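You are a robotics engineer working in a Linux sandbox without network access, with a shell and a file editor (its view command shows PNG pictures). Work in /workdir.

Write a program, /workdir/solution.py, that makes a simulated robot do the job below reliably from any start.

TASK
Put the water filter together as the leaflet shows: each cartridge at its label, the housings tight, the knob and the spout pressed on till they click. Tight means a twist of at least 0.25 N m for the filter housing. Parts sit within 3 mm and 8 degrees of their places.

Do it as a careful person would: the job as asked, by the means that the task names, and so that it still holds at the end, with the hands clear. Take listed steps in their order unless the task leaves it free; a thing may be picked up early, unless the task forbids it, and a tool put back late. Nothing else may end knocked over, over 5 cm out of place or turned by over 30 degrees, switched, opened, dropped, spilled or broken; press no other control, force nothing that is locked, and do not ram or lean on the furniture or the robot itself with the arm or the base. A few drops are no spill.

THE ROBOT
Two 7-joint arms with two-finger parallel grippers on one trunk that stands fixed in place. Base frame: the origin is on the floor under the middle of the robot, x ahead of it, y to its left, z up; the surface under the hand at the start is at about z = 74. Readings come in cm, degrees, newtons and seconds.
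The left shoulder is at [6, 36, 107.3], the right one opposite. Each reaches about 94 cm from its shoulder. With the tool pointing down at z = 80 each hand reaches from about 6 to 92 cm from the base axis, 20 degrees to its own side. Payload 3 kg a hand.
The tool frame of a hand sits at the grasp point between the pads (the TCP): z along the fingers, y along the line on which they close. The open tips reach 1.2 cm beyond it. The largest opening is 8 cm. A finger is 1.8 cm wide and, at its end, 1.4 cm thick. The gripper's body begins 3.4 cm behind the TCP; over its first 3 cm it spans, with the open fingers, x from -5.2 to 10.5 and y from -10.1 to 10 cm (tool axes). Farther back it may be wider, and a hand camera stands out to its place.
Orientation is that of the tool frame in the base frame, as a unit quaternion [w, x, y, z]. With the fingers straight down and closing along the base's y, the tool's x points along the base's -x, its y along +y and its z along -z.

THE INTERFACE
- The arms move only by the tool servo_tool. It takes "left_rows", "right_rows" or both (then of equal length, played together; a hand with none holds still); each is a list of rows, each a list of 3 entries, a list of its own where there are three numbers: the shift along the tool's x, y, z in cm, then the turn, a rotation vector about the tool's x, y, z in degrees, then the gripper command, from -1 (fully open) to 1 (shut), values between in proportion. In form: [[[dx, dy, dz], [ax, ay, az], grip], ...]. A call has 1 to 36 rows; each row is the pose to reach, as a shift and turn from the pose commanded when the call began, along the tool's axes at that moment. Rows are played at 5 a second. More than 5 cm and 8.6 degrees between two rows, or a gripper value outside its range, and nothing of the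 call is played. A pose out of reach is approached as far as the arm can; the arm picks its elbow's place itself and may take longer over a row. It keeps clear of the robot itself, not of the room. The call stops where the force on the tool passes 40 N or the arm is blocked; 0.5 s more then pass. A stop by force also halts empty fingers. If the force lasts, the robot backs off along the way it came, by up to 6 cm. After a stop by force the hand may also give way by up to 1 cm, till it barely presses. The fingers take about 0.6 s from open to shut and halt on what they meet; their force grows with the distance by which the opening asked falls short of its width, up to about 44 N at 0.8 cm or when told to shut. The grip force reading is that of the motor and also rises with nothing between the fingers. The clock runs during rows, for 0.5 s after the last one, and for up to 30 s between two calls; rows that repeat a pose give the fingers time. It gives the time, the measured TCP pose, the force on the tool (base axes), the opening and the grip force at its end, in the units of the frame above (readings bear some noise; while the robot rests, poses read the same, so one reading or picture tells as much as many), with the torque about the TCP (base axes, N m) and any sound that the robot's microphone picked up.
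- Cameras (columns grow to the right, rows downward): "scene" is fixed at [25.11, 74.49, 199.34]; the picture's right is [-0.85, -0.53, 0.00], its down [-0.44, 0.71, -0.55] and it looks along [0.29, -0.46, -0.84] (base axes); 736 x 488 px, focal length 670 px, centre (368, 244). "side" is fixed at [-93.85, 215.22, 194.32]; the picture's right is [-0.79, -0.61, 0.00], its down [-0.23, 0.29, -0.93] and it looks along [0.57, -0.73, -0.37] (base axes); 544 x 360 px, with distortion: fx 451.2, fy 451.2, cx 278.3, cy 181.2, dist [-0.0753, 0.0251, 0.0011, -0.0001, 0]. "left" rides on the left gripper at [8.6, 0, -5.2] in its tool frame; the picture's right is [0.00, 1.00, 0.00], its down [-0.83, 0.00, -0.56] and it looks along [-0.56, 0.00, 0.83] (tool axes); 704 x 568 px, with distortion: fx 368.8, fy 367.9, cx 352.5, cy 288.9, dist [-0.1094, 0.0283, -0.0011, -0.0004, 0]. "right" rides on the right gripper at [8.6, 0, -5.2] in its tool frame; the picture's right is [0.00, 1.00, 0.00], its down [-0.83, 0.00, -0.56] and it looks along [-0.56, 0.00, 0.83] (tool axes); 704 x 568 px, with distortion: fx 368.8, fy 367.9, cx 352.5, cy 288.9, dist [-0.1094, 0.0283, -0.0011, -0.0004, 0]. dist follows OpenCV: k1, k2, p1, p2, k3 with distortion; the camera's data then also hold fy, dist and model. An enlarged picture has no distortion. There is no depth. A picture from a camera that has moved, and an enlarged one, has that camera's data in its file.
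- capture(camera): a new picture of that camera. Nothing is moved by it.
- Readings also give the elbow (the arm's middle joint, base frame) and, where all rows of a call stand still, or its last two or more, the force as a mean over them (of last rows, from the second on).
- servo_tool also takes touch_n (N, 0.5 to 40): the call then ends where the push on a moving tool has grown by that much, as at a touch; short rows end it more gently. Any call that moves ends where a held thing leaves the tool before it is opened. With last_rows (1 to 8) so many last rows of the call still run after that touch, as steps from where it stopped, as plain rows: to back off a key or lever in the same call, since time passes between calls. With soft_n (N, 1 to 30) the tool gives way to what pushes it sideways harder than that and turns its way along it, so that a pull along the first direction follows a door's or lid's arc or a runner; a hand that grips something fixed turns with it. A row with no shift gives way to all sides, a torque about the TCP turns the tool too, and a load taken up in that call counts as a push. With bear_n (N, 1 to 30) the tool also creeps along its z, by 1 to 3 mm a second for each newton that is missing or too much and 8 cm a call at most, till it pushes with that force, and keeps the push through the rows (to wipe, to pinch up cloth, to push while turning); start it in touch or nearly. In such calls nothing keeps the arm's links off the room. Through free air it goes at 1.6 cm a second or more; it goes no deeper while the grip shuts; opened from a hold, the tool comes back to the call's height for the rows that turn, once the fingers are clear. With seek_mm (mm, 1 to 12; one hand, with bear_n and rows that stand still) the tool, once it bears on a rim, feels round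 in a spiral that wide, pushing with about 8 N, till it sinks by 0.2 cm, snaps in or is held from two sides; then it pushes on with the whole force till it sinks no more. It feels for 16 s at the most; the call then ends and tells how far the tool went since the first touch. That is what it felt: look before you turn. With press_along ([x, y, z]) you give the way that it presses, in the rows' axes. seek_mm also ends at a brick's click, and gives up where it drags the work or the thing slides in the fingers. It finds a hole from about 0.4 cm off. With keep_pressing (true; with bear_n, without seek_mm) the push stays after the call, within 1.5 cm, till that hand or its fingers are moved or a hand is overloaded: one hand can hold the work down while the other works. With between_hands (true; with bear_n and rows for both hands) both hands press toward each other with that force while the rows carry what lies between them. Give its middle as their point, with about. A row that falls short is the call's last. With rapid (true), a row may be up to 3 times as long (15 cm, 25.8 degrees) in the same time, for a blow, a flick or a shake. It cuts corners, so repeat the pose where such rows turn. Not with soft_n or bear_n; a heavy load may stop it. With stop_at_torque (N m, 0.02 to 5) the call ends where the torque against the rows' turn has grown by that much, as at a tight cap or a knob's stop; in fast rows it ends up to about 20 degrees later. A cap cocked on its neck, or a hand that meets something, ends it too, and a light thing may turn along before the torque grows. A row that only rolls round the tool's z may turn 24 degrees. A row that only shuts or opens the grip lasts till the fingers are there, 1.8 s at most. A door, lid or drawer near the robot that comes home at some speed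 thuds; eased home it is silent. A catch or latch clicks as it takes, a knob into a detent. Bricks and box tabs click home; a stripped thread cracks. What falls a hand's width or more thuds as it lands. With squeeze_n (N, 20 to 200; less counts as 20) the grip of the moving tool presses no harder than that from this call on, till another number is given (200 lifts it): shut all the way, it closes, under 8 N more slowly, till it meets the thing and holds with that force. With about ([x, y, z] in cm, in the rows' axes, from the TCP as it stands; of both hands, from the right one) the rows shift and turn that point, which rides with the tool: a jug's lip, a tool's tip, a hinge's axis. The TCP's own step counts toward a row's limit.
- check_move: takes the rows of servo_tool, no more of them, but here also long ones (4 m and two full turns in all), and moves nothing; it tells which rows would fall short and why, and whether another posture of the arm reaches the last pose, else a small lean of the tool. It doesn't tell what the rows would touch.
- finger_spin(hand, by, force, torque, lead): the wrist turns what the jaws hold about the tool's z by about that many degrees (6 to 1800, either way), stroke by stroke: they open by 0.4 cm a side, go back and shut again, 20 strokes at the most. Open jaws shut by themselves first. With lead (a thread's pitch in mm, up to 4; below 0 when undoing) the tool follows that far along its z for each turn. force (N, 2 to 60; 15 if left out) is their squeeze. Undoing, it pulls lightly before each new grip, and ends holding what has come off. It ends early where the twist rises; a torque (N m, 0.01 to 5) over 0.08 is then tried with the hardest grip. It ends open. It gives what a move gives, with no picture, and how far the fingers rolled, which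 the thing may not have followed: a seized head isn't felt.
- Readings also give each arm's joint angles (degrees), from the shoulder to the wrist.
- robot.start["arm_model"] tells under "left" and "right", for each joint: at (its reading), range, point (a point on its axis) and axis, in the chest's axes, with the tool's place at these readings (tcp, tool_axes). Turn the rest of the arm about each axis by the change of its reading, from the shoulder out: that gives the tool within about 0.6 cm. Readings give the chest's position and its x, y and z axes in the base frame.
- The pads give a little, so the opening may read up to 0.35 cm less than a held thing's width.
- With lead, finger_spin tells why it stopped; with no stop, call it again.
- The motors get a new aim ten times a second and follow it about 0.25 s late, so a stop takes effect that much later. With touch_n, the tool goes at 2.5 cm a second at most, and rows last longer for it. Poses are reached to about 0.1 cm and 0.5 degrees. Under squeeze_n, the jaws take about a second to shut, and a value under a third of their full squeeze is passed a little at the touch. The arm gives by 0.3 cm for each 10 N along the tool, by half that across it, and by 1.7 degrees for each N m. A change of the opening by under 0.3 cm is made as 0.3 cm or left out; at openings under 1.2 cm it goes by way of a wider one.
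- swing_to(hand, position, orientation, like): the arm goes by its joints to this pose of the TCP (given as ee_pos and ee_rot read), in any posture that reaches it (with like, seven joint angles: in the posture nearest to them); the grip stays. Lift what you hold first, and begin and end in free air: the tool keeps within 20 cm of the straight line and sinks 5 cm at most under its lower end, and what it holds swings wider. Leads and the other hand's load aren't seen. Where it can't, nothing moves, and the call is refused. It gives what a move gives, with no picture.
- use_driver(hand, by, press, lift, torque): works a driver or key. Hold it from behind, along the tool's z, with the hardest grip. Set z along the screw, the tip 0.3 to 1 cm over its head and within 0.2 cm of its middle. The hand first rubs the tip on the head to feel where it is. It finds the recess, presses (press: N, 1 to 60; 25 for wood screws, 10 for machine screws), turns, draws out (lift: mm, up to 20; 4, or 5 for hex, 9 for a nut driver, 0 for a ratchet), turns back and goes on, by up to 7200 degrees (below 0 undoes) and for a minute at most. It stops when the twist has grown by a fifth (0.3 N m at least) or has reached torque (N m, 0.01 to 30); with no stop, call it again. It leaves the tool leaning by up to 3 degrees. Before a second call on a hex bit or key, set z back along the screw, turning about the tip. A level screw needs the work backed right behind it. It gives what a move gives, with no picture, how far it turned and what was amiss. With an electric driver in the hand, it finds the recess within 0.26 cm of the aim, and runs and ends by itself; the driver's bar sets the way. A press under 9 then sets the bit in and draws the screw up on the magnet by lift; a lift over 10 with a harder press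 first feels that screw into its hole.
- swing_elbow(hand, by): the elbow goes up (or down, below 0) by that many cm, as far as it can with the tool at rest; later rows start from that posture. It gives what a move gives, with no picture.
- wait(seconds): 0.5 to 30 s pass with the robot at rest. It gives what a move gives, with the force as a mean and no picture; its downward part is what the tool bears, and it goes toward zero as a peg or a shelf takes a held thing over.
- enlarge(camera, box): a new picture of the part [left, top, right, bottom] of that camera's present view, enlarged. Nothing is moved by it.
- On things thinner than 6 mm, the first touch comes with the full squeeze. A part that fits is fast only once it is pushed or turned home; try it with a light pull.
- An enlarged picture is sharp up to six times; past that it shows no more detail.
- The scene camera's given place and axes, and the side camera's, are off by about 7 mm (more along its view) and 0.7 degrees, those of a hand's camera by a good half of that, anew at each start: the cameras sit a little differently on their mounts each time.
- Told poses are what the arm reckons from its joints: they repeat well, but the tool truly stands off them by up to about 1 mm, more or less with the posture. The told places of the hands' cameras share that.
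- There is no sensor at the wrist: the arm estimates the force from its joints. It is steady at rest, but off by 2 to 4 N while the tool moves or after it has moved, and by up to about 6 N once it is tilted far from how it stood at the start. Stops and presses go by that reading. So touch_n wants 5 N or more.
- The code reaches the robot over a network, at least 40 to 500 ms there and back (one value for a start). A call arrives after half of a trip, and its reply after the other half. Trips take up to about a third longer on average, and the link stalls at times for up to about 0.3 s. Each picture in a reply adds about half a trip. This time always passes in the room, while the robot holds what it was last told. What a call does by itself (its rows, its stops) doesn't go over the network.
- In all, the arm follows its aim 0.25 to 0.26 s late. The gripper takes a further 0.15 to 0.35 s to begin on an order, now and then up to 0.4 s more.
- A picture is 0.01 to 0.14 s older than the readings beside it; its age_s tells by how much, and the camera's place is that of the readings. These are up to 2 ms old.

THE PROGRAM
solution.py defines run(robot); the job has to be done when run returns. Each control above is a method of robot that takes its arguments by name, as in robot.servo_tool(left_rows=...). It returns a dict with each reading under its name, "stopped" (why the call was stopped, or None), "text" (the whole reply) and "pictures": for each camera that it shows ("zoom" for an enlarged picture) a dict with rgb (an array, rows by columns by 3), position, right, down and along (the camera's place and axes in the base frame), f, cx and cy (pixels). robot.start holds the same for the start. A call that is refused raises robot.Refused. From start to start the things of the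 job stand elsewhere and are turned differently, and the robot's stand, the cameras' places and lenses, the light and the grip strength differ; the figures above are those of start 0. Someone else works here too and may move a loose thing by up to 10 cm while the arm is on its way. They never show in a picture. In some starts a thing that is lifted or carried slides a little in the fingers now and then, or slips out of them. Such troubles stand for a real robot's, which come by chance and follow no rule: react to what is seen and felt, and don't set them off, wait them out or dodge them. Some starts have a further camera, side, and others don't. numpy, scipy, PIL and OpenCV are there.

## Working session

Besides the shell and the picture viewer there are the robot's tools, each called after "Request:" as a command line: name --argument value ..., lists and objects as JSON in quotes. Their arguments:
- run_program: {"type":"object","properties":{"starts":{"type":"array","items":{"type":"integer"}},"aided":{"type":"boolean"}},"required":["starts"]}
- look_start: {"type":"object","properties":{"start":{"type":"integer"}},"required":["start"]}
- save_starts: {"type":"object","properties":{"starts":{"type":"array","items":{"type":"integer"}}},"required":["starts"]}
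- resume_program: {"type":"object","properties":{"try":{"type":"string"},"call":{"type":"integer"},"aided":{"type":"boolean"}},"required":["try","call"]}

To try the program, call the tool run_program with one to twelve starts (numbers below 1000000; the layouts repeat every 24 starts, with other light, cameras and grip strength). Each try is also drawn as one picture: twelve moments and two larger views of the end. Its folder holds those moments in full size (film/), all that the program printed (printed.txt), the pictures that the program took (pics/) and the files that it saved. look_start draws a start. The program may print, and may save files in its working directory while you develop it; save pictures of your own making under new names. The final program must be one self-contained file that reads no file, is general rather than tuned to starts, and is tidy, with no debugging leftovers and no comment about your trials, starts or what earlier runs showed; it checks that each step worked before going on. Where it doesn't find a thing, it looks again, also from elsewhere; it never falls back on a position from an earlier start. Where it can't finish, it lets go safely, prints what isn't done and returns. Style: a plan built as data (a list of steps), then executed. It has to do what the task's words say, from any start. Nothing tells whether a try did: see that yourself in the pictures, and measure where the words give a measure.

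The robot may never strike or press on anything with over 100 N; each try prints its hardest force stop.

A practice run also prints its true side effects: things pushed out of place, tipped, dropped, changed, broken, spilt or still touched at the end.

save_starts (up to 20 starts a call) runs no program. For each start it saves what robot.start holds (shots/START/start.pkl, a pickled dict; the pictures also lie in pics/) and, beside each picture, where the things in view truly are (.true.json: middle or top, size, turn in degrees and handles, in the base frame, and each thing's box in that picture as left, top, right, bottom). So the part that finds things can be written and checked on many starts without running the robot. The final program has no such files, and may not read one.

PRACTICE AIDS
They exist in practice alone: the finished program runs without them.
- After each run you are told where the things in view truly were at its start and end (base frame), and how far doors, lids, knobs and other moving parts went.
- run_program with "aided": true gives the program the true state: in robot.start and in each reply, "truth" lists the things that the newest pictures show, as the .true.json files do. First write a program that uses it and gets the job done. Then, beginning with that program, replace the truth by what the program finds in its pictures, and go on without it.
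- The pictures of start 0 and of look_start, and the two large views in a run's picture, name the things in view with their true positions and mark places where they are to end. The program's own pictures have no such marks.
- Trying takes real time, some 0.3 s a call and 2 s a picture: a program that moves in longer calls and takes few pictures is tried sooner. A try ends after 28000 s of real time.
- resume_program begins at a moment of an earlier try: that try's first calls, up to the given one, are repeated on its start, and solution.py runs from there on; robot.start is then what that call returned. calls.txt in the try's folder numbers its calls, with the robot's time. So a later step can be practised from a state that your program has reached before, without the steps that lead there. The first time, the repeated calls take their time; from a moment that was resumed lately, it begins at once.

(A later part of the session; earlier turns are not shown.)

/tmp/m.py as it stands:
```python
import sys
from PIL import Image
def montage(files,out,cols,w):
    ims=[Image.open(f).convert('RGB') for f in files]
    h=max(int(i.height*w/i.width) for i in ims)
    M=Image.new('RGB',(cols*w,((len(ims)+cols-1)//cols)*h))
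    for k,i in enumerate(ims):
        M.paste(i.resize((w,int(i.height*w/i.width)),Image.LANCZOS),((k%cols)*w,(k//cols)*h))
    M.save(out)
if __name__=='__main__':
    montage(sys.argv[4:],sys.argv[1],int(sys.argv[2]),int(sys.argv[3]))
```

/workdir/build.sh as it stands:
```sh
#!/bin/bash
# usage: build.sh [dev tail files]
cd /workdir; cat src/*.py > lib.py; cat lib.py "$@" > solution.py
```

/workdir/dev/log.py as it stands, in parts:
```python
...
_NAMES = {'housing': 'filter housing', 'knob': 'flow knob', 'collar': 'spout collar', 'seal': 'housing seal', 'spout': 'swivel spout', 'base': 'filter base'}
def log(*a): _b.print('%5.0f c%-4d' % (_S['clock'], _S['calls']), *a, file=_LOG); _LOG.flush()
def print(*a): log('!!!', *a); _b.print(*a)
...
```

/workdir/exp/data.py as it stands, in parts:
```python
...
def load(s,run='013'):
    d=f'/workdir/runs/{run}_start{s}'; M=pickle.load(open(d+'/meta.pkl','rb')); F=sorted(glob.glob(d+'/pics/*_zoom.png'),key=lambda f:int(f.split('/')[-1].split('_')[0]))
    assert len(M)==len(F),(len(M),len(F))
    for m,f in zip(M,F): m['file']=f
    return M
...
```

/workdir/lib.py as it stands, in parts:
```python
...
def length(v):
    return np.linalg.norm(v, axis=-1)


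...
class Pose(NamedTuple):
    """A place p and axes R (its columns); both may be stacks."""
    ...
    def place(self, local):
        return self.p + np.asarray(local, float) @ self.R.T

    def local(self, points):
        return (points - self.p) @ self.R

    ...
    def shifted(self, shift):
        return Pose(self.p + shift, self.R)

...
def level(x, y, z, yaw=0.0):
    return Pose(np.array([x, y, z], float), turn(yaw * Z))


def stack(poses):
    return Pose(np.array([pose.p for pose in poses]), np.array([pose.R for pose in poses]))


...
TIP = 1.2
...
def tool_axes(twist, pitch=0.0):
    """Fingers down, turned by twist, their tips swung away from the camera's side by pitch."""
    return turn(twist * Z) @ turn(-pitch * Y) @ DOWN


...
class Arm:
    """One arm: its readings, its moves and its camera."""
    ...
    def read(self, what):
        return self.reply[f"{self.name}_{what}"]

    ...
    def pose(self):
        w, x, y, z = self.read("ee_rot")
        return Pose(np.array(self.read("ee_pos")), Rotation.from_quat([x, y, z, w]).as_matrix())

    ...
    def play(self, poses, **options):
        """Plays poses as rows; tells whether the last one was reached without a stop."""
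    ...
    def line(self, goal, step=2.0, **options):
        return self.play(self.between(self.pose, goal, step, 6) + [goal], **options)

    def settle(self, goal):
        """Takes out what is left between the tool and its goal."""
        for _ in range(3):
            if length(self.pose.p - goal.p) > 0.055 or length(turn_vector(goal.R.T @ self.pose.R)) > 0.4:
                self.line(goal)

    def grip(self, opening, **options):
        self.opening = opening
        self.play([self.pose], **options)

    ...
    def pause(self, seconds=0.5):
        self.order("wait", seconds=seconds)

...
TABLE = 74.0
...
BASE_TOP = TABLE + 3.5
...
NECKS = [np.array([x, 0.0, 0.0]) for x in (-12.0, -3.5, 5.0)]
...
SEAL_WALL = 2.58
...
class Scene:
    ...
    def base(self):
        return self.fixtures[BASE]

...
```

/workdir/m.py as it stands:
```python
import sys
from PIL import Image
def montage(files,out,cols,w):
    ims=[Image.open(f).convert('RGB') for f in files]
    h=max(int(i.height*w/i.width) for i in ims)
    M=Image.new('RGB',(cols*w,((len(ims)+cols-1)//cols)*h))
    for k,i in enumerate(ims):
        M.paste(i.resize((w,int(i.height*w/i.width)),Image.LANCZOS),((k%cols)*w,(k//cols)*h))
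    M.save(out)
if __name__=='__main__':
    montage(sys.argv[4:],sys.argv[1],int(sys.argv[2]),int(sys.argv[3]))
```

```bash
cd /workdir; python3 -c "
import json
for t in json.load(open('shots/2/pics/000_scene.true.json'))['things']: print(t)
" | cut -c1-300 | grep -E "seal|base|board"
cat > dev/t_exp3.py <<'EOF'
def tr(name, p):
    c = _S['truth'].get(_NAMES.get(name, name), [])
    t = min(c, key=lambda t: length(np.array(t['centre']) - p)); return np.array(t['centre']), t['tilt']
def snap(arm, tag):
    r = arm.robot.enlarge(camera=arm.name, box=[0, 0, 704, 568]); cv2.imwrite('s%03d_%s.jpg' % (_S['calls'], tag), r['pictures']['zoom']['rgb'][:, :, ::-1])
def rel(arm, tag):
    c, t = tr('seal', arm.pose.p); log('   ##', tag, 'ring in tool', arm.pose.local(c), 'tilt', t, 'w', arm.width, 'gf', arm.read('gripper_force'), 'z %.2f' % c[2])
def hop(arm, p):
    R = tool_axes(0); pick = Pose(p + .3 * Z, R); arm.opening = 6.7
    arm.line(pick.shifted(7 * Z), step=4); snap(arm, 'over'); p = tr('seal', p)[0]; pick = Pose(p + .3 * Z, R)
    arm.line(pick, step=1); arm.settle(pick); o = 5.70
    for _ in range(8):
        arm.grip(o, squeeze_n=200); f = arm.read('gripper_force')
        if .3 < f < 4: break
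        o += .02 if f > 4 else -.02; arm.grip(o + .6)
    rel(arm, 'light')
    arm.play([pick.shifted(np.array(d)) for d in ((0, 0, .5), (0, 0, 1.1), (-2, 0, 1.2), (-5, 0, 1.2), (-8, 0, 1.0), (-10, 0, 0), (-10.3, 0, -1.2), (-10.3, 0, -1.2))]); rel(arm, 'hopped')
    arm.grip(6.7); arm.line(arm.pose.shifted(6 * Z), step=2); rel(arm, 'laid')
    return tr('seal', arm.pose.p)[0]
def pinch(arm, p, side, squeeze):
    R = tool_axes(0); arm.opening = 2.0; pick = Pose(p + side * SEAL_WALL * Y + 1.12 * Z, R)
    arm.line(pick.shifted(5 * Z), step=3); snap(arm, 'table'); p = tr('seal', p)[0]; pick = Pose(p + side * SEAL_WALL * Y + 1.12 * Z, R)
    arm.line(pick, step=1); arm.settle(pick); arm.line(pick.shifted(-.3 * Z), step=.1, touch_n=5); rel(arm, 'down')
    arm.grip(0, squeeze_n=squeeze); arm.pause(); rel(arm, 'pinched'); arm.line(arm.pose.shifted(8 * Z), step=1.5); snap(arm, 'pinched'); rel(arm, 'lifted')
def _run(robot):
    arm = Arm(robot, 'left'); robot.capture(camera='scene')
    for k in range(3):
        T = {}
        for t in robot.start['truth']: T.setdefault(t['name'], []).append(t)
        for n in T: _S['truth'].setdefault(n, T[n])
    b = _S['truth']['filter base'][0]; log(b); base = level(*b['centre'][:2], BASE_TOP, b['yaw'])
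    arm.line(Pose(np.array([base.p[0] - 8, base.p[1] + 30, 100]), tool_axes(0)), step=4); snap(arm, 'all')
    rings = sorted([np.array(t['centre']) for t in _S['truth']['housing seal']], key=lambda p: p[1]); log(rings)
    for k, p in enumerate(rings):
        arm.line(Pose(p + 14 * Z, tool_axes(0)), step=4)
        p = hop(arm, p); side = 1
        pinch(arm, p, side, 20)
        seat = base.place(NECKS[2 - k]); arm.line(Pose(np.append(arm.pose.p[:2], 86), arm.pose.R), step=2)
        off = tr('seal', arm.pose.p)[0] - arm.pose.p; arm.line(Pose(seat + 5.5 * Z - off, arm.pose.R), step=4); snap(arm, 'neck'); rel(arm, 'carried')
        off = tr('seal', arm.pose.p)[0] - arm.pose.p
        goal = Pose(np.append((seat - off)[:2], BASE_TOP + TIP + (3.0, 1.35, 1.35)[k]), arm.pose.R); arm.line(goal, step=.7, touch_n=7); arm.settle(goal); rel(arm, 'lowered'); snap(arm, 'lowered')
        if k == 2: arm.opening = 1.3; arm.play([arm.pose, arm.pose.shifted(side * .15 * Y), arm.pose.shifted(side * .3 * Y)])
        else: arm.grip(1.3)
        rel(arm, 'opened'); arm.line(arm.pose.shifted(5 * Z), step=1); snap(arm, 'end')
        c, t = tr('seal', seat); log('#### result', k, base.local(c) - NECKS[2 - k], t)
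        arm.line(arm.pose.shifted(5 * Z), step=3)
EOF
./build.sh dev/log.py dev/t_exp3.py
```

```text
{'name': 'filter base', 'centre': [67.9, -11.0, 77.1], 'size': [32.0, 13.0, 6.3], 'yaw': -81.0, 'tilt': 0, 'foot_top_z': [74.0, 80.3], 'box': [287, 205, 364, 312]}
{'name': 'housing seal', 'centre': [62.4, 28.5, 76.3], 'size': [5.8, 5.8, 0.4], 'yaw': -90.0, 'tilt': 0, 'foot_top_z': [76.1, 76.5], 'box': [331, 391, 368, 424]}
{'name': 'housing seal', 'centre': [62.4, 20.0, 76.3], 'size': [5.8, 5.8, 0.4], 'yaw': -90.0, 'tilt': 0, 'foot_top_z': [76.1, 76.5], 'box': [332, 350, 366, 378]}
{'name': 'housing seal', 'centre': [62.4, 11.5, 76.3], 'size': [5.8, 5.8, 0.4], 'yaw': -90.0, 'tilt': 0, 'foot_top_z': [76.1, 76.5], 'box': [332, 315, 364, 339]}
{'name': 'cartridge board', 'centre': [67.4, 20.0, 75.2], 'size': [24.0, 20.0, 2.4], 'yaw': -90.0, 'tilt': 0, 'foot_top_z': [74.0, 76.4], 'box': [251, 317, 383, 438]}
{'name': 'housing board', 'centre': [68.1, -44.2, 76.3], 'size': [24.0, 20.0, 4.7], 'yaw': -91.0, 'tilt': 0, 'foot_top_z': [74.0, 78.7], 'box': [284, 156, 362, 208]}
```

Request:
run_program --starts '[26,31]' --aided true

```text
start 26: the program ran to its end; ended at 122 s after 99 calls; force stops 1, the hardest at 47 N; side effects: none; picture: runs/026_start26/film.png
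truly, at the start (base frame, cm): filter base middle [67.9, -11.0, 77.1], turned -81.0 degrees; housing seal middle [62.4, 28.5, 76.3], turned -90.0 degrees; sediment cartridge middle [80.9, 25.1, 78.7], turned 147.0 degrees; housing seal middle [62.4, 20.0, 76.3], turned -90.0 degrees; carbon cartridge middle [83.5, 18.8, 75.9], turned 90.0 degrees; housing seal middle [62.4, 11.5, 76.3], turned -90.0 degrees; mineral cartridge middle [67.8, 35.7, 78.7], turned -54.0 degrees; spout collar middle [74.4, -55.6, 75.9], turned -26.0 degrees; filter housing middle [73.7, -35.4, 80.8], turned -91.0 degrees; filter housing middle [73.6, -44.2, 80.8], turned -91.0 degrees; filter housing middle [83.0, -49.5, 77.5], turned 0.0 degrees; flow knob middle [55.1, -33.4, 75.1], turned 24.0 degrees; swivel spout middle [62.2, -51.6, 83.2], turned -91.0 degrees; cartridge board middle [67.4, 20.0, 75.2], turned -90.0 degrees; housing board middle [68.1, -44.2, 76.3], turned -91.0 degrees
truly, at the end (base frame, cm): filter base middle [67.9, -11.0, 77.1], turned -81.0 degrees; housing seal middle [66.0, 0.8, 77.7], turned -88.0 degrees; sediment cartridge middle [80.9, 25.1, 78.7], turned 147.0 degrees; housing seal middle [62.3, 20.2, 76.3], turned -91.0 degrees; carbon cartridge middle [83.5, 18.8, 75.9], turned 90.0 degrees; housing seal middle [68.7, -16.0, 77.7], turned -92.0 degrees; mineral cartridge middle [67.8, 35.7, 78.7], turned -54.0 degrees; spout collar middle [74.4, -55.6, 75.9], turned -26.0 degrees; filter housing middle [73.7, -35.4, 80.8], turned -91.0 degrees; filter housing middle [73.6, -44.2, 80.8], turned -91.0 degrees; filter housing middle [83.0, -49.5, 77.5], turned 0.0 degrees; flow knob middle [55.1, -33.4, 75.1], turned 24.0 degrees; swivel spout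 middle [62.2, -51.6, 83.2], turned -91.0 degrees; cartridge board middle [67.4, 20.2, 75.2], turned -90.0 degrees; water filter leaflet middle [92.3, -10.4, 87.3], turned -90.0 degrees; housing board middle [68.1, -44.2, 76.3], turned -91.0 degrees

start 31: the program ran to its end; ended at 142 s after 95 calls; force stops 3, the hardest at 41 N; side effects: none; picture: runs/026_start31/film.png
truly, at the start (base frame, cm): filter base middle [68.6, -0.6, 77.1], turned -85.0 degrees; housing seal middle [61.6, 38.0, 76.3], turned -90.0 degrees; sediment cartridge middle [82.8, 34.1, 78.7], turned 51.0 degrees; housing seal middle [61.7, 29.5, 76.3], turned -90.0 degrees; carbon cartridge middle [81.3, 23.5, 78.7], turned 3.0 degrees; housing seal middle [61.7, 21.0, 76.3], turned -90.0 degrees; mineral cartridge middle [74.3, 49.8, 75.9], turned 179.0 degrees; spout collar middle [55.1, -24.6, 74.7], turned 140.0 degrees; filter housing middle [74.8, -23.9, 78.0], turned 125.0 degrees; filter housing middle [71.7, -34.5, 78.1], turned -128.0 degrees; filter housing middle [80.3, -41.8, 77.6], turned 76.0 degrees; flow knob middle [60.8, -23.5, 76.3], turned -172.0 degrees; swivel spout middle [61.6, -40.5, 83.2], turned -90.0 degrees; housing board middle [67.4, -33.0, 76.3], turned -90.0 degrees; cartridge board middle [66.7, 29.6, 75.2], turned -90.0 degrees
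truly, at the end (base frame, cm): filter base middle [68.7, -0.5, 77.1], turned -85.0 degrees; housing seal middle [64.7, 23.8, 76.1], turned -76.0 degrees; sediment cartridge middle [82.8, 34.1, 78.7], turned 51.0 degrees; housing seal middle [51.2, 29.8, 74.2], turned -90.0 degrees; carbon cartridge middle [81.3, 23.5, 78.7], turned 3.0 degrees; housing seal middle [69.1, -5.5, 77.7], turned -91.0 degrees; mineral cartridge middle [74.3, 49.8, 75.9], turned 179.0 degrees; spout collar middle [55.1, -24.6, 74.7], turned 140.0 degrees; filter housing middle [75.6, -23.8, 78.0], turned 122.0 degrees; filter housing middle [71.7, -34.5, 78.1], turned -128.0 degrees; filter housing middle [80.3, -41.8, 77.6], turned 76.0 degrees; flow knob middle [60.8, -23.5, 76.3], turned -172.0 degrees; swivel spout middle [61.6, -40.5, 83.2], turned -90.0 degrees; water filter leaflet middle [90.4, -1.5, 87.3], turned -90.0 degrees; cartridge board middle [66.6, 29.8, 75.2], turned -90.0 degrees; housing board middle [67.4, -33.0, 76.3], turned -90.0 degrees
```

```bash
cd /workdir; for s in 26 31; do echo == $s; cut -c1-220 runs/026_start$s/log.txt; done; ls runs/026_start26/*.jpg
```

```text
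== 26
    0 c1    {'name': 'filter base', 'centre': [67.9, -11.0, 77.1], 'size': [32.0, 13.0, 6.3], 'yaw': -81.0, 'tilt': 0, 'foot_top_z': [74.0, 80.3]}
    2 c3    [array([62.4, 11.5, 76.3]), array([62.4, 20. , 76.3]), array([62.4, 28.5, 76.3])]
   11 c11        servo l {'squeeze_n': 200} [62.36 11.47 76.56] F [-0.8, -1.0, -0.2] w 5.77 gf 2.5 
   11 c11      ## light ring in tool [-0.04  0.03  0.16] tilt 1 w 5.77 gf 2.5 z 76.40
   13 c12      ## hopped ring in tool [0.   0.   0.63] tilt 1 w 5.77 gf 2.0 z 74.80
   16 c14      ## laid ring in tool [-0.15 -0.03  7.19] tilt 0 w 6.65 gf 0.0 z 74.20
   21 c18        servo l {'touch_n': 5} [52.2  14.08 75.25] F [-0.1, -0.6, -0.5] w 2.03 gf 0.0 stopped in row 4 (left hand): the force on the tool changed by as much as was asked; the c
   21 c18      ## down ring in tool [ 0.01 -2.58  1.04] tilt 0 w 2.03 gf 0.0 z 74.20
   22 c19        servo l {'squeeze_n': 20} [52.2  14.08 75.26] F [-0.9, -0.4, -0.7] w 0.56 gf 22.0 
   23 c20        wait l {'seconds': 0.5} [52.2  14.08 75.26] F [-0.8, -0.4, -1.0] w 0.56 gf 22.1 
   23 c20      ## pinched ring in tool [ 0.01 -2.58  1.05] tilt 0 w 0.56 gf 22.1 z 74.20
   25 c22      ## lifted ring in tool [-0.   -2.57  1.05] tilt 0 w 0.56 gf 21.8 z 82.20
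   29 c25      ## carried ring in tool [-0.   -2.6   1.07] tilt 0 w 0.56 gf 21.5 z 83.10
   31 c26        servo l {'touch_n': 7} [ 68.71 -13.31  81.67] F [-1.2, -2.0, -0.2] w 0.56 gf 22.6 
   32 c27      ## lowered ring in tool [ 0.02 -2.59  1.08] tilt 0 w 0.56 gf 21.8 z 80.60
   34 c29      ## opened ring in tool [ 0.02 -2.6   3.98] tilt 0 w 1.26 gf 0.1 z 77.70
   36 c31   #### result 0 [-0.04  0.02  0.2 ] 0
   48 c40        servo l {'squeeze_n': 200} [62.42 20.05 76.57] F [0.7, -1.1, 0.3] w 5.77 gf 3.0 
   48 c40      ## light ring in tool [ 0.02 -0.05  0.17] tilt 0 w 5.77 gf 3.0 z 76.40
   48 c41        servo l {} [62.3  19.95 77.68] F [0.2, 0.1, -2.0] w 5.71 gf 1.2 stopped in row 3 (left hand): the held thing left the tool; the commanded pose is now the 
   48 c41      ## hopped ring in tool [-0.    0.05  0.48] tilt 1 w 5.71 gf 1.2 z 77.20
   51 c43      ## laid ring in tool [-0.02  0.03  7.35] tilt 0 w 6.68 gf 0.0 z 76.30
   59 c50        servo l {'touch_n': 5} [62.33 22.65 77.63] F [-2.2, -1.0, 4.5] w 1.99 gf 0.0 stopped in row 5 (left hand): the force on the tool changed by as much as was asked; the c
   59 c50      ## down ring in tool [ 0.05 -2.66  1.31] tilt 0 w 1.99 gf 0.0 z 76.30
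   60 c51        servo l {'squeeze_n': 20} [62.27 22.62 77.72] F [0.2, -3.1, 3.1] w 0.0 gf 7.5 
   62 c52        wait l {'seconds': 0.5} [62.27 22.62 77.72] F [0.3, -3.0, 3.2] w 0.0 gf 8.1 
   62 c52      ## pinched ring in tool [-0.02 -2.44  1.39] tilt 0 w 0.0 gf 8.1 z 76.30
   64 c54      ## lifted ring in tool [-0.07 -2.65  9.25] tilt 0 w 0.0 gf 7.5 z 76.30
   67 c57      ## carried ring in tool [ -1.35 -11.09  14.94] tilt 0 w 0.0 gf 7.6 z 77.70
   74 c58        servo l {'touch_n': 7} [66.2   2.4  81.53] F [-0.6, -0.2, 0.8] w 0.0 gf 7.1 stopped in row 21 (left hand): the force on the tool changed by as much as was asked; the 
   76 c60        servo l {} [66.18  2.66 81.22] F [-1.0, 2.4, -1.8] w 0.0 gf 8.0 stopped in row 2 (left hand): the force on the tool passed its limit at 47 N (the readings
   77 c61      ## lowered ring in tool [ 3.78 16.96  4.11] tilt 0 w 0.0 gf 7.6 z 76.30
   78 c63      ## opened ring in tool [ 3.8  16.79  4.11] tilt 0 w 1.23 gf 0.1 z 76.30
   80 c65   #### result 1 [8.56 0.01 0.2 ] 0
   89 c72        servo l {'squeeze_n': 200} [62.52 28.7  76.58] F [-1.2, -0.3, -0.8] w 5.71 gf 24.0 stopped in row 1 (left hand): the held thing left the tool; the commanded pose is now the 
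   92 c74        servo l {'squeeze_n': 200} [62.52 28.7  76.58] F [-1.1, -0.3, -1.0] w 5.77 gf 1.6 
   92 c74      ## light ring in tool [ 0.02 -0.    0.28] tilt 0 w 5.77 gf 1.6 z 76.30
   94 c75      ## hopped ring in tool [ 0.08 -0.01  0.61] tilt 0 w 5.77 gf 0.8 z 74.80
   96 c77      ## laid ring in tool [ 0.06 -0.04  7.19] tilt 0 w 6.65 gf 0.1 z 74.20
  103 c83        servo l {'touch_n': 5} [52.08 31.32 75.23] F [-1.1, -1.0, 0.3] w 2.03 gf 0.1 stopped in row 5 (left hand): the force on the tool changed by as much as was asked; the c
  103 c83      ## down ring in tool [-0.03 -2.62  1.02] tilt 0 w 2.03 gf 0.1 z 74.20
  105 c84        servo l {'squeeze_n': 20} [52.08 31.31 75.23] F [-1.5, -1.1, 0.3] w 0.56 gf 23.1 
  106 c85        wait l {'seconds': 0.5} [52.08 31.31 75.23] F [-1.4, -1.3, 0.4] w 0.56 gf 22.8 
  106 c85      ## pinched ring in tool [-0.03 -2.51  0.82] tilt 2 w 0.56 gf 22.8 z 74.40
  108 c87      ## lifted ring in tool [-0.03 -2.6   0.83] tilt 2 w 0.56 gf 23.5 z 82.40
  112 c90      ## carried ring in tool [-0.09 -2.53  1.22] tilt 1 w 0.53 gf 22.8 z 82.60
  114 c91        servo l {'touch_n': 7} [66.    3.39 80.13] F [-1.5, -0.2, -1.1] w 0.53 gf 22.6 
  117 c94      ## lowered ring in tool [-0.07 -2.6   1.24] tilt 1 w 0.53 gf 22.4 z 78.80
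  119 c96      ## opened ring in tool [-0.02 -2.88  2.34] tilt 0 w 1.33 gf 0.0 z 77.70
  120 c98   #### result 2 [ 0.05 -0.03  0.2 ] 0
  122 c99   END real 151 cpu 1
== 31
    0 c1    {'name': 'filter base', 'centre': [68.6, -0.6, 77.1], 'size': [32.0, 13.0, 6.3], 'yaw': -85.0, 'tilt': 0, 'foot_top_z': [74.0, 80.3]}
    2 c3    [array([61.7, 21. , 76.3]), array([61.7, 29.5, 76.3]), array([61.6, 38. , 76.3])]
   12 c9         servo l {'squeeze_n': 200} [61.68 20.99 76.55] F [-0.1, 0.3, -0.6] w 5.7 gf 24.6 stopped in row 1 (left hand): the held thing left the tool; the commanded pose is now the 
   15 c11        servo l {'squeeze_n': 200} [61.68 20.99 76.56] F [-0.2, 0.3, -0.5] w 5.8 gf 2.0 
   15 c11      ## light ring in tool [-0.02  0.01  0.26] tilt 0 w 5.8 gf 2.0 z 76.30
   18 c12      ## hopped ring in tool [-0.06  0.    0.7 ] tilt 1 w 5.77 gf 1.2 z 74.70
   20 c14      ## laid ring in tool [ 0.01 -0.02  7.18] tilt 0 w 6.73 gf 0.0 z 74.20
   26 c18        servo l {'touch_n': 5} [51.36 23.57 75.29] F [-0.7, -0.1, -0.9] w 2.01 gf 0.2 stopped in row 3 (left hand): the force on the tool changed by as much as was asked; the c
   26 c18      ## down ring in tool [-0.04 -2.57  1.09] tilt 0 w 2.01 gf 0.2 z 74.20
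   28 c19        servo l {'squeeze_n': 20} [51.36 23.56 75.3 ] F [-0.6, -0.3, -0.9] w 0.56 gf 20.8 
   29 c20        wait l {'seconds': 0.5} [51.36 23.56 75.3 ] F [-0.6, -0.4, -1.0] w 0.56 gf 20.9 
   29 c20      ## pinched ring in tool [ 0.06 -2.56  1.09] tilt 0 w 0.56 gf 20.9 z 74.20
   31 c22      ## lifted ring in tool [ 0.05 -2.55  1.09] tilt 0 w 0.56 gf 21.4 z 82.20
   36 c25      ## carried ring in tool [-0.08 -2.54  1.09] tilt 0 w 0.56 gf 21.1 z 83.10
   38 c26        servo l {'touch_n': 7} [69.   -3.03 81.72] F [-0.3, 0.0, 0.4] w 0.56 gf 20.6 
   38 c26      ## lowered ring in tool [ 0.   -2.47  1.12] tilt 0 w 0.56 gf 20.6 z 80.60
   40 c28      ## opened ring in tool [-0.1  -2.56  4.02] tilt 0 w 1.24 gf 0.1 z 77.70
   42 c30   #### result 0 [0.02 0.06 0.2 ] 0
   52 c36        servo l {'squeeze_n': 200} [61.69 29.54 76.64] F [-0.4, -0.3, 0.3] w 5.7 gf 25.0 stopped in row 1 (left hand): the held thing left the tool; the commanded pose is now the 
   56 c38        servo l {'squeeze_n': 200} [61.7  29.54 76.64] F [-0.5, -0.3, 0.3] w 5.77 gf 2.6 
   56 c38      ## light ring in tool [0.1  0.06 0.34] tilt 0 w 5.77 gf 2.6 z 76.30
   58 c39      ## hopped ring in tool [0.1  0.06 0.73] tilt 0 w 5.74 gf 1.7 z 74.70
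   61 c41      ## laid ring in tool [0.02 0.1  7.18] tilt 0 w 6.67 gf 0.1 z 74.20
   70 c48        servo l {'touch_n': 5} [51.3  32.18 75.31] F [-1.1, 0.0, -0.3] w 2.01 gf 0.0 stopped in row 4 (left hand): the force on the tool changed by as much as was asked; the c
   70 c48      ## down ring in tool [-0.   -2.58  1.1 ] tilt 0 w 2.01 gf 0.0 z 74.20
   72 c49        servo l {'squeeze_n': 20} [51.3  32.17 75.31] F [-1.1, 0.0, -0.3] w 0.56 gf 21.4 
   74 c50        wait l {'seconds': 0.5} [51.3  32.17 75.31] F [-1.1, 0.0, -0.2] w 0.56 gf 22.2 
   74 c50      ## pinched ring in tool [ 0.1  -2.57  1.  ] tilt 2 w 0.56 gf 22.2 z 74.30
   75 c51        servo l {} [51.24 32.21 80.43] F [-0.1, -0.7, -1.9] w 0.0 gf 2.3 stopped in row 4 (left hand): the held thing left the tool; the commanded pose is now the 
   75 c52      ## lifted ring in tool [ 0.06 -2.44  6.22] tilt 0 w 0.0 gf 2.3 z 74.20
   80 c55      ## carried ring in tool [ -0.72 -10.96  17.03] tilt 0 w 0.0 gf 2.1 z 77.70
   87 c56        servo l {'touch_n': 7} [67.65 12.95 81.6 ] F [-0.2, 0.2, 0.0] w 0.0 gf 2.3 stopped in row 24 (left hand): the force on the tool changed by as much as was asked; the 
   91 c59      ## lowered ring in tool [ -1.49 -19.34   2.4 ] tilt 0 w 0.0 gf 2.6 z 77.70
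   93 c61      ## opened ring in tool [ -1.43 -19.48   2.33] tilt 0 w 1.24 gf 0.1 z 77.70
   95 c63   #### result 1 [ 8.52 -0.04  0.2 ] 0
  105 c69        servo l {'squeeze_n': 200} [61.57 37.98 76.61] F [0.3, 0.4, -1.0] w 5.77 gf 3.4 
  105 c69      ## light ring in tool [-0.03  0.02  0.21] tilt 1 w 5.77 gf 3.4 z 76.40
  106 c70        servo l {} [60.04 37.95 77.81] F [-0.2, 0.4, -0.6] w 5.7 gf 0.6 stopped in row 3 (left hand): the held thing left the tool; the commanded pose is now the 
  106 c70      ## hopped ring in tool [-0.06  0.05  0.41] tilt 1 w 5.7 gf 0.6 z 77.40
  109 c72      ## laid ring in tool [-0.1  -0.04  7.6 ] tilt 17 w 6.7 gf 0.1 z 76.20
  118 c79        servo l {'touch_n': 5} [60.23 40.55 77.69] F [0.5, -1.7, 2.1] w 2.01 gf 0.1 stopped in row 3 (left hand): the force on the tool changed by as much as was asked; the c
  118 c79      ## down ring in tool [ 0.13 -2.55  1.48] tilt 17 w 2.01 gf 0.1 z 76.20
  120 c80        servo l {'squeeze_n': 20} [60.03 40.58 77.71] F [0.4, -0.7, 3.4] w 0.37 gf 26.1 
  121 c81        wait l {'seconds': 0.5} [60.03 40.58 77.71] F [0.3, -0.6, 3.4] w 0.37 gf 26.1 
  121 c81      ## pinched ring in tool [-0.38 -2.59  1.29] tilt 19 w 0.37 gf 26.1 z 76.40
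  123 c83      ## lifted ring in tool [-0.49 -2.56  1.41] tilt 18 w 0.37 gf 25.5 z 84.20
  127 c85        servo l {} [65.54 20.25 84.82] F [-1.8, 0.0, -0.4] w 0.0 gf 15.5 stopped in row 6 (left hand): the held thing left the tool; the commanded pose is now the 
  127 c86      ## carried ring in tool [0.73 3.45 8.77] tilt 14 w 0.0 gf 15.5 z 76.10
  132 c87        servo l {'touch_n': 7} [67.42 11.84 81.64] F [-0.3, -0.3, -2.0] w 0.0 gf 15.7 stopped in row 15 (left hand): the force on the tool changed by as much as was asked; the 
  133 c88        servo l {} [68.06 10.84 81.63] F [-0.6, 0.2, -0.3] w 0.0 gf 15.4 stopped in row 3 (left hand): the force on the tool passed its limit at 40 N (the readings
  134 c89        servo l {} [68.47  9.71 81.58] F [-2.0, -0.1, 1.7] w 0.0 gf 15.5 stopped in row 3 (left hand): the force on the tool passed its limit at 41 N (the readings
  136 c90        servo l {} [68.58  9.47 81.44] F [-0.3, -0.5, -1.2] w 0.0 gf 15.5 stopped in row 3 (left hand): the force on the tool passed its limit at 40 N (the readings
  136 c90      ## lowered ring in tool [ -0.28 -15.08   3.29] tilt 0 w 0.0 gf 15.5 z 77.70
  138 c92      ## opened ring in tool [ 3.59 14.    5.87] tilt 14 w 1.24 gf 0.1 z 76.10
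  140 c94   #### result 2 [-12.65  -1.76  -1.4 ] 14
  142 c95   END real 208 cpu 2
runs/026_start26/s003_all.jpg
runs/026_start26/s006_over.jpg
runs/026_start26/s016_table.jpg
runs/026_start26/s022_pinched.jpg
runs/026_start26/s025_neck.jpg
runs/026_start26/s028_lowered.jpg
runs/026_start26/s031_end.jpg
runs/026_start26/s035_over.jpg
runs/026_start26/s045_table.jpg
runs/026_start26/s054_pinched.jpg
runs/026_start26/s057_neck.jpg
runs/026_start26/s062_lowered.jpg
runs/026_start26/s065_end.jpg
runs/026_start26/s069_over.jpg
runs/026_start26/s079_table.jpg
runs/026_start26/s087_pinched.jpg
runs/026_start26/s090_neck.jpg
runs/026_start26/s095_lowered.jpg
runs/026_start26/s098_end.jpg
```

```bash
cd /workdir; python3 m.py v/a.png 3 600 runs/026_start26/s022_pinched.jpg runs/026_start26/s087_pinched.jpg runs/026_start26/s095_lowered.jpg
```

```text
(no output)
```

View /workdir/v/a.png

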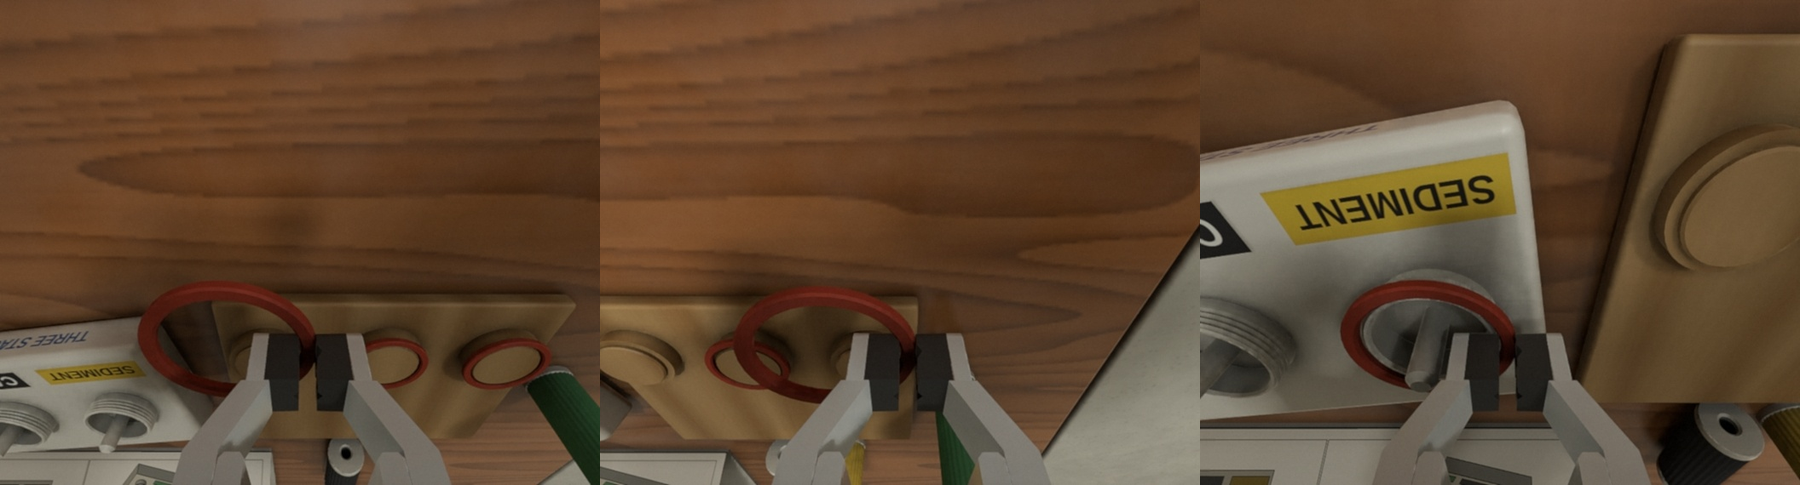

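```bash
cd /workdir; cat > dev/t_exp4.py <<'EOF'
def tr(name, p):
    c = _S['truth'].get(_NAMES.get(name, name), [])
    t = min(c, key=lambda t: length(np.array(t['centre']) - p)); return np.array(t['centre']), t['tilt']
def snap(arm): arm.robot.enlarge(camera=arm.name, box=[0, 0, 704, 568])
def raw(arm, poses, **k):
    for _ in range(3):
        arm.reply = arm.robot.servo_tool(**arm.rows(poses), **k)
        if not arm.lost_hold: return ''
        poses = poses[length(stack(poses).p - arm.pose.p).argmin():]
    return 'L'
def cycle(arm, name, pick, tag):
    """lift, carry there and back, come down; True if still held"""
    rec = []
    def note(x=''):
        c, t = tr(name, arm.pose.p); z = arm.pose.local(c)[2]; rec.append('%.2f/%d(%.2f,%.0f)%s' % (z, t, arm.width, arm.read('gripper_force') * (10 if arm.width > 5 else 1), x)); return z
    z0 = z = note(); pick = arm.pose
    for rows in ([(0, 0, .5), (0, 0, 1.5), (0, 0, 3)], [(0, 0, 6), (0, 0, 8)], [(-3, 0, 8), (-5, 3, 8), (-5, 6, 8)], [(-5, 2, 8), (-5, -2, 8), (-5, -6, 8)], [(-5, -6, 8)] * 5, [(-3, -3, 8), (0, 0, 8), (0, 0, 5), (0, 0, 3)]):
        z = note(raw(arm, [pick.shifted(np.array(d, float)) for d in rows]))
        if z > z0 + 1.6: break
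    log('####', tag, *rec)
    if z <= z0 + 1.6: arm.line(pick.shifted((max(z - z0, 0) + .05) * Z), step=.7)
    return z <= z0 + 1.6
def light(arm, p):
    pick = Pose(p + .2 * Z, tool_axes(0)); arm.opening = 6.7
    arm.line(pick.shifted(3 * Z), step=3); arm.line(pick, step=1); arm.settle(pick); o = 5.72
    for _ in range(8):
        arm.grip(o, squeeze_n=200); f = arm.read('gripper_force')
        if .3 < f < 2.8: break
        o += .015 if f > 2 else -.015; arm.grip(o + .6)
    return pick, o
def _run(robot):
    arm = Arm(robot, 'left'); robot.capture(camera='scene'); rng = np.random.default_rng()
    T = {}
    for t in robot.start['truth']: T.setdefault(t['name'], []).append(t)
    for n in T: _S['truth'].setdefault(n, T[n])
    b = _S['truth']['filter base'][0]
    arm.line(Pose(np.array([b['centre'][0] - 2, b['centre'][1] + 30, 100]), tool_axes(0)), step=4); snap(arm)
    carts = [(t['centre'][0], n) for n in _S['truth'] if n.endswith('cartridge') for t in _S['truth'][n] if t['tilt'] < 3]
    name = min(carts)[1]
    rings = sorted([np.array(t['centre']) for t in _S['truth']['housing seal']], key=lambda p: p[1])
    def cartridge():
        p = tr(name, arm.pose.p)[0]; arm.line(Pose(np.append(arm.pose.p[:2], 95), tool_axes(0)), step=3)
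        pick = Pose(p + 3.5 * Z, tool_axes(0)); arm.opening = 5.2; arm.line(pick.shifted(10 * Z), step=4); snap(arm)
        for _ in range(3):
            pick = Pose(tr(name, arm.pose.p)[0] + 3.5 * Z, tool_axes(0)); arm.line(pick, step=1.2); arm.grip(0, squeeze_n=25); arm.pause()
            arm.line(pick.shifted(6 * Z), step=1); ok = cycle(arm, name, pick, 'cart')
            if not ok: break
            arm.line(pick.shifted(-.3 * Z), step=.8, touch_n=6); arm.grip(5.2)
        arm.line(pick.shifted(12 * Z), step=2)
    cartridge()
    p = rings[1]; arm.line(Pose(p + 18 * Z, tool_axes(0)), step=4); arm.line(Pose(p + 7 * Z, tool_axes(0)), step=3); snap(arm)
    for k in range(5):
        p, t = tr('seal', p)
        if t > 2 or length(p - rings[1]) > .8: break
        pick, o = light(arm, p)
        if k < 4: cycle(arm, 'seal', pick, 'light %.3f' % o)
        else: raw(arm, [pick.shifted(np.array(d)) for d in ((0, 0, .5), (0, 0, 1.1), (-2, 0, 1.2), (-5, 0, 1.2), (-8, 0, 1.0), (-10, 0, 0), (-11, 0, -1.1), (-11, 0, -1.1))])
        arm.grip(6.7); arm.line(Pose(np.append(arm.pose.p[:2], 83), arm.pose.R), step=2); p = arm.pose.p - 6 * Z
    p, t = tr('seal', p)
    if p[2] > 74.3 or t > 2:
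        p = rings[0]; arm.line(Pose(p + 7 * Z, tool_axes(0)), step=3); snap(arm); pick, o = light(arm, tr('seal', p)[0])
        raw(arm, [pick.shifted(np.array(d)) for d in ((0, 0, .5), (0, 0, 1.1), (-2, 0, 1.2), (-5, 0, 1.2), (-8, 0, 1.0), (-10, 0, 0), (-11, 0, -1.1), (-11, 0, -1.1))])
        arm.grip(6.7); arm.line(arm.pose.shifted(6 * Z), step=2); p, t = tr('seal', arm.pose.p)
    for k in range(12):
        p, t = tr('seal', p)
        if p[2] > 74.3 or t > 2: break
        squeeze, press = (20, 44)[k % 2], (0, .06, .12)[k // 2 % 3]
        arm.opening = 1.8; pick = Pose(np.append(p[:2] + (0, SEAL_WALL), TABLE + TIP + .05 - press), tool_axes(0))
        arm.line(pick.shifted(4 * Z), step=3)
        if k == 0: snap(arm)
        arm.line(pick.shifted(.3 * Z), step=1.2); arm.line(pick, step=.15); f = arm.read('force')[2]
        arm.grip(0, squeeze_n=squeeze); arm.pause()
        cycle(arm, 'seal', pick, 'wall sq %d press %.2f z %.2f F %.1f' % (squeeze, press, arm.pose.p[2], f))
        arm.grip(1.8); arm.line(Pose(np.append(arm.pose.p[:2], 80), arm.pose.R), step=2)
    cartridge()
EOF
./build.sh dev/log.py dev/t_exp4.py
```

```text
(no output)
```

Request:
run_program --starts '[24,26,32,34,35]' --aided true

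```text
start 24: the program ran to its end; ended at 384 s after 290 calls; force stops 4, the hardest at 40 N; side effects: none; picture: runs/027_start24/film.png
truly, at the start (base frame, cm): filter base middle [68.6, 4.6, 77.1], turned -84.0 degrees; housing seal middle [63.3, 45.0, 76.3], turned -95.0 degrees; sediment cartridge middle [75.9, 37.1, 79.9], turned -57.0 degrees; housing seal middle [62.6, 36.5, 76.3], turned -95.0 degrees; carbon cartridge middle [74.8, 26.6, 79.9], turned -159.0 degrees; housing seal middle [61.8, 28.0, 76.3], turned -95.0 degrees; mineral cartridge middle [75.9, 45.8, 79.9], turned -137.0 degrees; spout collar middle [80.6, -36.5, 74.7], turned -17.0 degrees; filter housing middle [72.4, -19.3, 80.8], turned -89.0 degrees; filter housing middle [73.3, -30.5, 78.1], turned 82.0 degrees; filter housing middle [71.5, -52.4, 76.9], turned 101.0 degrees; flow knob middle [59.6, -27.7, 76.3], turned 2.0 degrees; swivel spout middle [61.5, -35.9, 83.2], turned -89.0 degrees; cartridge board middle [67.5, 36.1, 75.2], turned -95.0 degrees; housing board middle [67.1, -28.3, 76.3], turned -89.0 degrees
truly, at the end (base frame, cm): filter base middle [68.6, 4.6, 77.1], turned -84.0 degrees; housing seal middle [63.4, 45.1, 76.3], turned -95.0 degrees; sediment cartridge middle [75.9, 37.2, 79.9], turned -57.0 degrees; housing seal middle [51.9, 37.9, 74.2], turned -101.0 degrees; carbon cartridge middle [75.0, 25.9, 79.9], turned -169.0 degrees; housing seal middle [61.8, 28.2, 76.3], turned -95.0 degrees; mineral cartridge middle [76.0, 45.8, 79.9], turned -137.0 degrees; spout collar middle [80.6, -36.5, 74.7], turned -17.0 degrees; filter housing middle [72.4, -19.3, 80.8], turned -89.0 degrees; filter housing middle [73.3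, -30.5, 78.1], turned 82.0 degrees; filter housing middle [71.5, -52.4, 76.9], turned 101.0 degrees; flow knob middle [59.6, -27.7, 76.3], turned 2.0 degrees; swivel spout middle [61.5, -35.9, 83.2], turned -89.0 degrees; cartridge board middle [67.5, 36.2, 75.2], turned -95.0 degrees; water filter leaflet middle [91.7, 5.2, 87.3], turned -89.0 degrees; housing board middle [67.1, -28.3, 76.3], turned -89.0 degrees

start 26: the program ran to its end; ended at 363 s after 277 calls; force stops 1, the hardest at 40 N; side effects: none; picture: runs/027_start26/film.png
truly, at the start (base frame, cm): filter base middle [67.9, -11.0, 77.1], turned -81.0 degrees; housing seal middle [62.4, 28.5, 76.3], turned -90.0 degrees; sediment cartridge middle [80.9, 25.1, 78.7], turned 147.0 degrees; housing seal middle [62.4, 20.0, 76.3], turned -90.0 degrees; carbon cartridge middle [83.5, 18.8, 75.9], turned 90.0 degrees; housing seal middle [62.4, 11.5, 76.3], turned -90.0 degrees; mineral cartridge middle [67.8, 35.7, 78.7], turned -54.0 degrees; spout collar middle [74.4, -55.6, 75.9], turned -26.0 degrees; filter housing middle [73.7, -35.4, 80.8], turned -91.0 degrees; filter housing middle [73.6, -44.2, 80.8], turned -91.0 degrees; filter housing middle [83.0, -49.5, 77.5], turned 0.0 degrees; flow knob middle [55.1, -33.4, 75.1], turned 24.0 degrees; swivel spout middle [62.2, -51.6, 83.2], turned -91.0 degrees; cartridge board middle [67.4, 20.0, 75.2], turned -90.0 degrees; housing board middle [68.1, -44.2, 76.3], turned -91.0 degrees
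truly, at the end (base frame, cm): filter base middle [67.9, -11.0, 77.1], turned -81.0 degrees; housing seal middle [62.4, 28.5, 76.3], turned -90.0 degrees; sediment cartridge middle [80.9, 25.1, 78.7], turned 147.0 degrees; housing seal middle [59.7, 25.7, 76.2], turned -144.0 degrees; carbon cartridge middle [83.5, 18.8, 75.9], turned 90.0 degrees; housing seal middle [50.9, 11.2, 74.2], turned -90.0 degrees; mineral cartridge middle [68.0, 35.7, 78.7], turned -57.0 degrees; spout collar middle [74.4, -55.6, 75.9], turned -26.0 degrees; filter housing middle [73.7, -35.4, 80.8], turned -91.0 degrees; filter housing middle [73.6, -44.2, 80.8], turned -91.0 degrees; filter housing middle [83.0, -49.5, 77.5], turned 0.0 degrees; flow knob middle [55.1, -33.4, 75.1], turned 24.0 degrees; swivel spout middle [62.2, -51.6, 83.2], turned -91.0 degrees; cartridge board middle [67.4, 20.0, 75.2], turned -90.0 degrees; housing board middle [68.1, -44.2, 76.3], turned -91.0 degrees

start 32: the program ran to its end; ended at 463 s after 325 calls; force stops 2, the hardest at 40 N; side effects: none; picture: runs/027_start32/film.png
truly, at the start (base frame, cm): filter base middle [65.1, 4.7, 77.1], turned -96.0 degrees; housing seal middle [62.4, 43.5, 76.3], turned -90.0 degrees; sediment cartridge middle [74.9, 38.4, 79.9], turned 106.0 degrees; housing seal middle [62.4, 35.0, 76.3], turned -90.0 degrees; carbon cartridge middle [73.7, 28.1, 79.9], turned 125.0 degrees; housing seal middle [62.4, 26.5, 76.3], turned -90.0 degrees; mineral cartridge middle [81.3, 40.1, 78.7], turned -64.0 degrees; spout collar middle [52.6, -9.9, 74.7], turned 1.0 degrees; filter housing middle [75.5, -19.3, 78.0], turned 148.0 degrees; filter housing middle [72.9, -28.0, 80.8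], turned -90.0 degrees; filter housing middle [81.5, -40.9, 76.9], turned 69.0 degrees; flow knob middle [64.7, -22.2, 76.3], turned -155.0 degrees; swivel spout middle [61.6, -35.5, 83.2], turned -90.0 degrees; housing board middle [67.4, -28.0, 76.3], turned -90.0 degrees; cartridge board middle [67.4, 35.0, 75.2], turned -90.0 degrees
truly, at the end (base frame, cm): filter base middle [65.1, 4.7, 77.1], turned -96.0 degrees; housing seal middle [62.6, 43.9, 76.3], turned -91.0 degrees; sediment cartridge middle [75.0, 38.6, 79.9], turned 105.0 degrees; housing seal middle [54.0, 35.9, 74.2], turned -90.0 degrees; carbon cartridge middle [73.9, 28.8, 79.9], turned 123.0 degrees; housing seal middle [62.4, 26.9, 76.3], turned -91.0 degrees; mineral cartridge middle [81.3, 40.1, 78.7], turned -64.0 degrees; spout collar middle [52.6, -9.9, 74.7], turned 1.0 degrees; filter housing middle [75.5, -19.3, 78.0], turned 148.0 degrees; filter housing middle [72.9, -28.0, 80.8], turned -90.0 degrees; filter housing middle [81.5, -40.9, 76.9], turned 69.0 degrees; flow knob middle [64.7, -22.2, 76.3], turned -155.0 degrees; swivel spout middle [61.6, -35.5, 83.2], turned -90.0 degrees; cartridge board middle [67.5, 35.3, 75.2], turned -91.0 degrees; housing board middle [67.4, -28.0, 76.3], turned -90.0 degrees; water filter leaflet middle [91.6, 4.8, 87.3], turned -90.0 degrees

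start 34: the program ran to its end; ended at 394 s after 304 calls; force stops 4, the hardest at 40 N; side effects: none; picture: runs/027_start34/film.png
truly, at the start (base frame, cm): filter base middle [63.4, -11.7, 77.1], turned -90.0 degrees; housing seal middle [61.5, 30.2, 76.3], turned -94.0 degrees; sediment cartridge middle [78.7, 25.3, 78.7], turned 53.0 degrees; housing seal middle [60.9, 21.7, 76.3], turned -94.0 degrees; carbon cartridge middle [77.6, 14.3, 78.7], turned 145.0 degrees; housing seal middle [60.3, 13.2, 76.3], turned -94.0 degrees; mineral cartridge middle [82.4, 34.3, 75.9], turned 108.0 degrees; spout collar middle [71.7, -60.7, 74.7], turned 57.0 degrees; filter housing middle [72.3, -33.6, 80.8], turned -90.0 degrees; filter housing middle [72.3, -42.4, 80.8], turned -90.0 degrees; filter housing middle [80.7, -45.7, 77.5], turned -41.0 degrees; flow knob middle [53.5, -31.5, 75.1], turned 105.0 degrees; swivel spout middle [61.0, -50.0, 83.2], turned -90.0 degrees; cartridge board middle [65.9, 21.3, 75.2], turned -94.0 degrees; housing board middle [66.8, -42.4, 76.3], turned -90.0 degrees; water filter leaflet middle [91.8, -11.2, 87.3], turned -90.0 degrees
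truly, at the end (base frame, cm): filter base middle [63.4, -11.7, 77.1], turned -90.0 degrees; housing seal middle [61.5, 30.2, 76.3], turned -94.0 degrees; sediment cartridge middle [78.7, 25.3, 78.7], turned 53.0 degrees; housing seal middle [50.0, 22.0, 74.2], turned -90.0 degrees; carbon cartridge middle [77.7, 14.5, 78.7], turned 146.0 degrees; housing seal middle [60.3, 13.3, 76.3], turned -94.0 degrees; mineral cartridge middle [82.4, 34.3, 75.9], turned 108.0 degrees; spout collar middle [71.7, -60.7, 74.7], turned 57.0 degrees; filter housing middle [72.3, -33.6, 80.8], turned -90.0 degrees; filter housing middle [72.3, -42.4, 80.8], turned -90.0 degrees; filter housing middle [80.7, -45.7, 77.5], turned -41.0 degrees; flow knob middle [53.5, -31.5, 75.1], turned 105.0 degrees; swivel spout middle [61.0, -50.0, 83.2], turned -90.0 degrees; cartridge board middle [65.9, 21.4, 75.2], turned -94.0 degrees; water filter leaflet middle [91.8, -11.2, 87.3], turned -90.0 degrees; housing board middle [66.8, -42.4, 76.3], turned -90.0 degrees

start 35: the program ran to its end; ended at 392 s after 273 calls; force stops 4, the hardest at 40 N; side effects: none; picture: runs/027_start35/film.png
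truly, at the start (base frame, cm): filter base middle [69.2, -0.8, 77.1], turned -85.0 degrees; housing seal middle [61.5, 40.3, 76.3], turned -89.0 degrees; sediment cartridge middle [83.7, 29.3, 75.9], turned 87.0 degrees; housing seal middle [61.7, 31.8, 76.3], turned -89.0 degrees; carbon cartridge middle [75.0, 22.5, 79.9], turned 47.0 degrees; housing seal middle [61.9, 23.3, 76.3], turned -89.0 degrees; mineral cartridge middle [69.1, 43.3, 79.9], turned -5.0 degrees; spout collar middle [53.6, -17.4, 74.7], turned 150.0 degrees; filter housing middle [73.3, -26.0, 78.1], turned -82.0 degrees; filter housing middle [90.6, -32.6, 76.9], turned -153.0 degrees; filter housing middle [72.1, -49.5, 77.5], turned -91.0 degrees; flow knob middle [57.6, -34.0, 76.3], turned 20.0 degrees; swivel spout middle [61.6, -40.5, 83.2], turned -90.0 degrees; cartridge board middle [66.7, 31.9, 75.2], turned -89.0 degrees; housing board middle [67.4, -33.0, 76.3], turned -90.0 degrees; water filter leaflet middle [89.5, -3.4, 87.3], turned -89.0 degrees
truly, at the end (base frame, cm): filter base middle [69.2, -0.8, 77.1], turned -85.0 degrees; housing seal middle [61.5, 40.3, 76.3], turned -89.0 degrees; sediment cartridge middle [83.7, 29.3, 75.9], turned 87.0 degrees; housing seal middle [61.6, 31.7, 76.3], turned -83.0 degrees; carbon cartridge middle [75.0, 22.5, 79.9], turned 47.0 degrees; housing seal middle [49.7, 22.4, 74.2], turned -104.0 degrees; mineral cartridge middle [69.1, 42.7, 79.9], turned -7.0 degrees; spout collar middle [53.6, -17.4, 74.7], turned 150.0 degrees; filter housing middle [73.3, -26.0, 78.1], turned -82.0 degrees; filter housing middle [90.6, -32.6, 76.9], turned -153.0 degrees; filter housing middle [72.1, -49.5, 77.5], turned -91.0 degrees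; flow knob middle [57.6, -34.0, 76.3], turned 20.0 degrees; swivel spout middle [61.6, -40.5, 83.2], turned -90.0 degrees; cartridge board middle [66.7, 31.9, 75.2], turned -89.0 degrees; housing board middle [67.4, -33.0, 76.3], turned -90.0 degrees; water filter leaflet middle [89.5, -3.4, 87.3], turned -89.0 degrees
```

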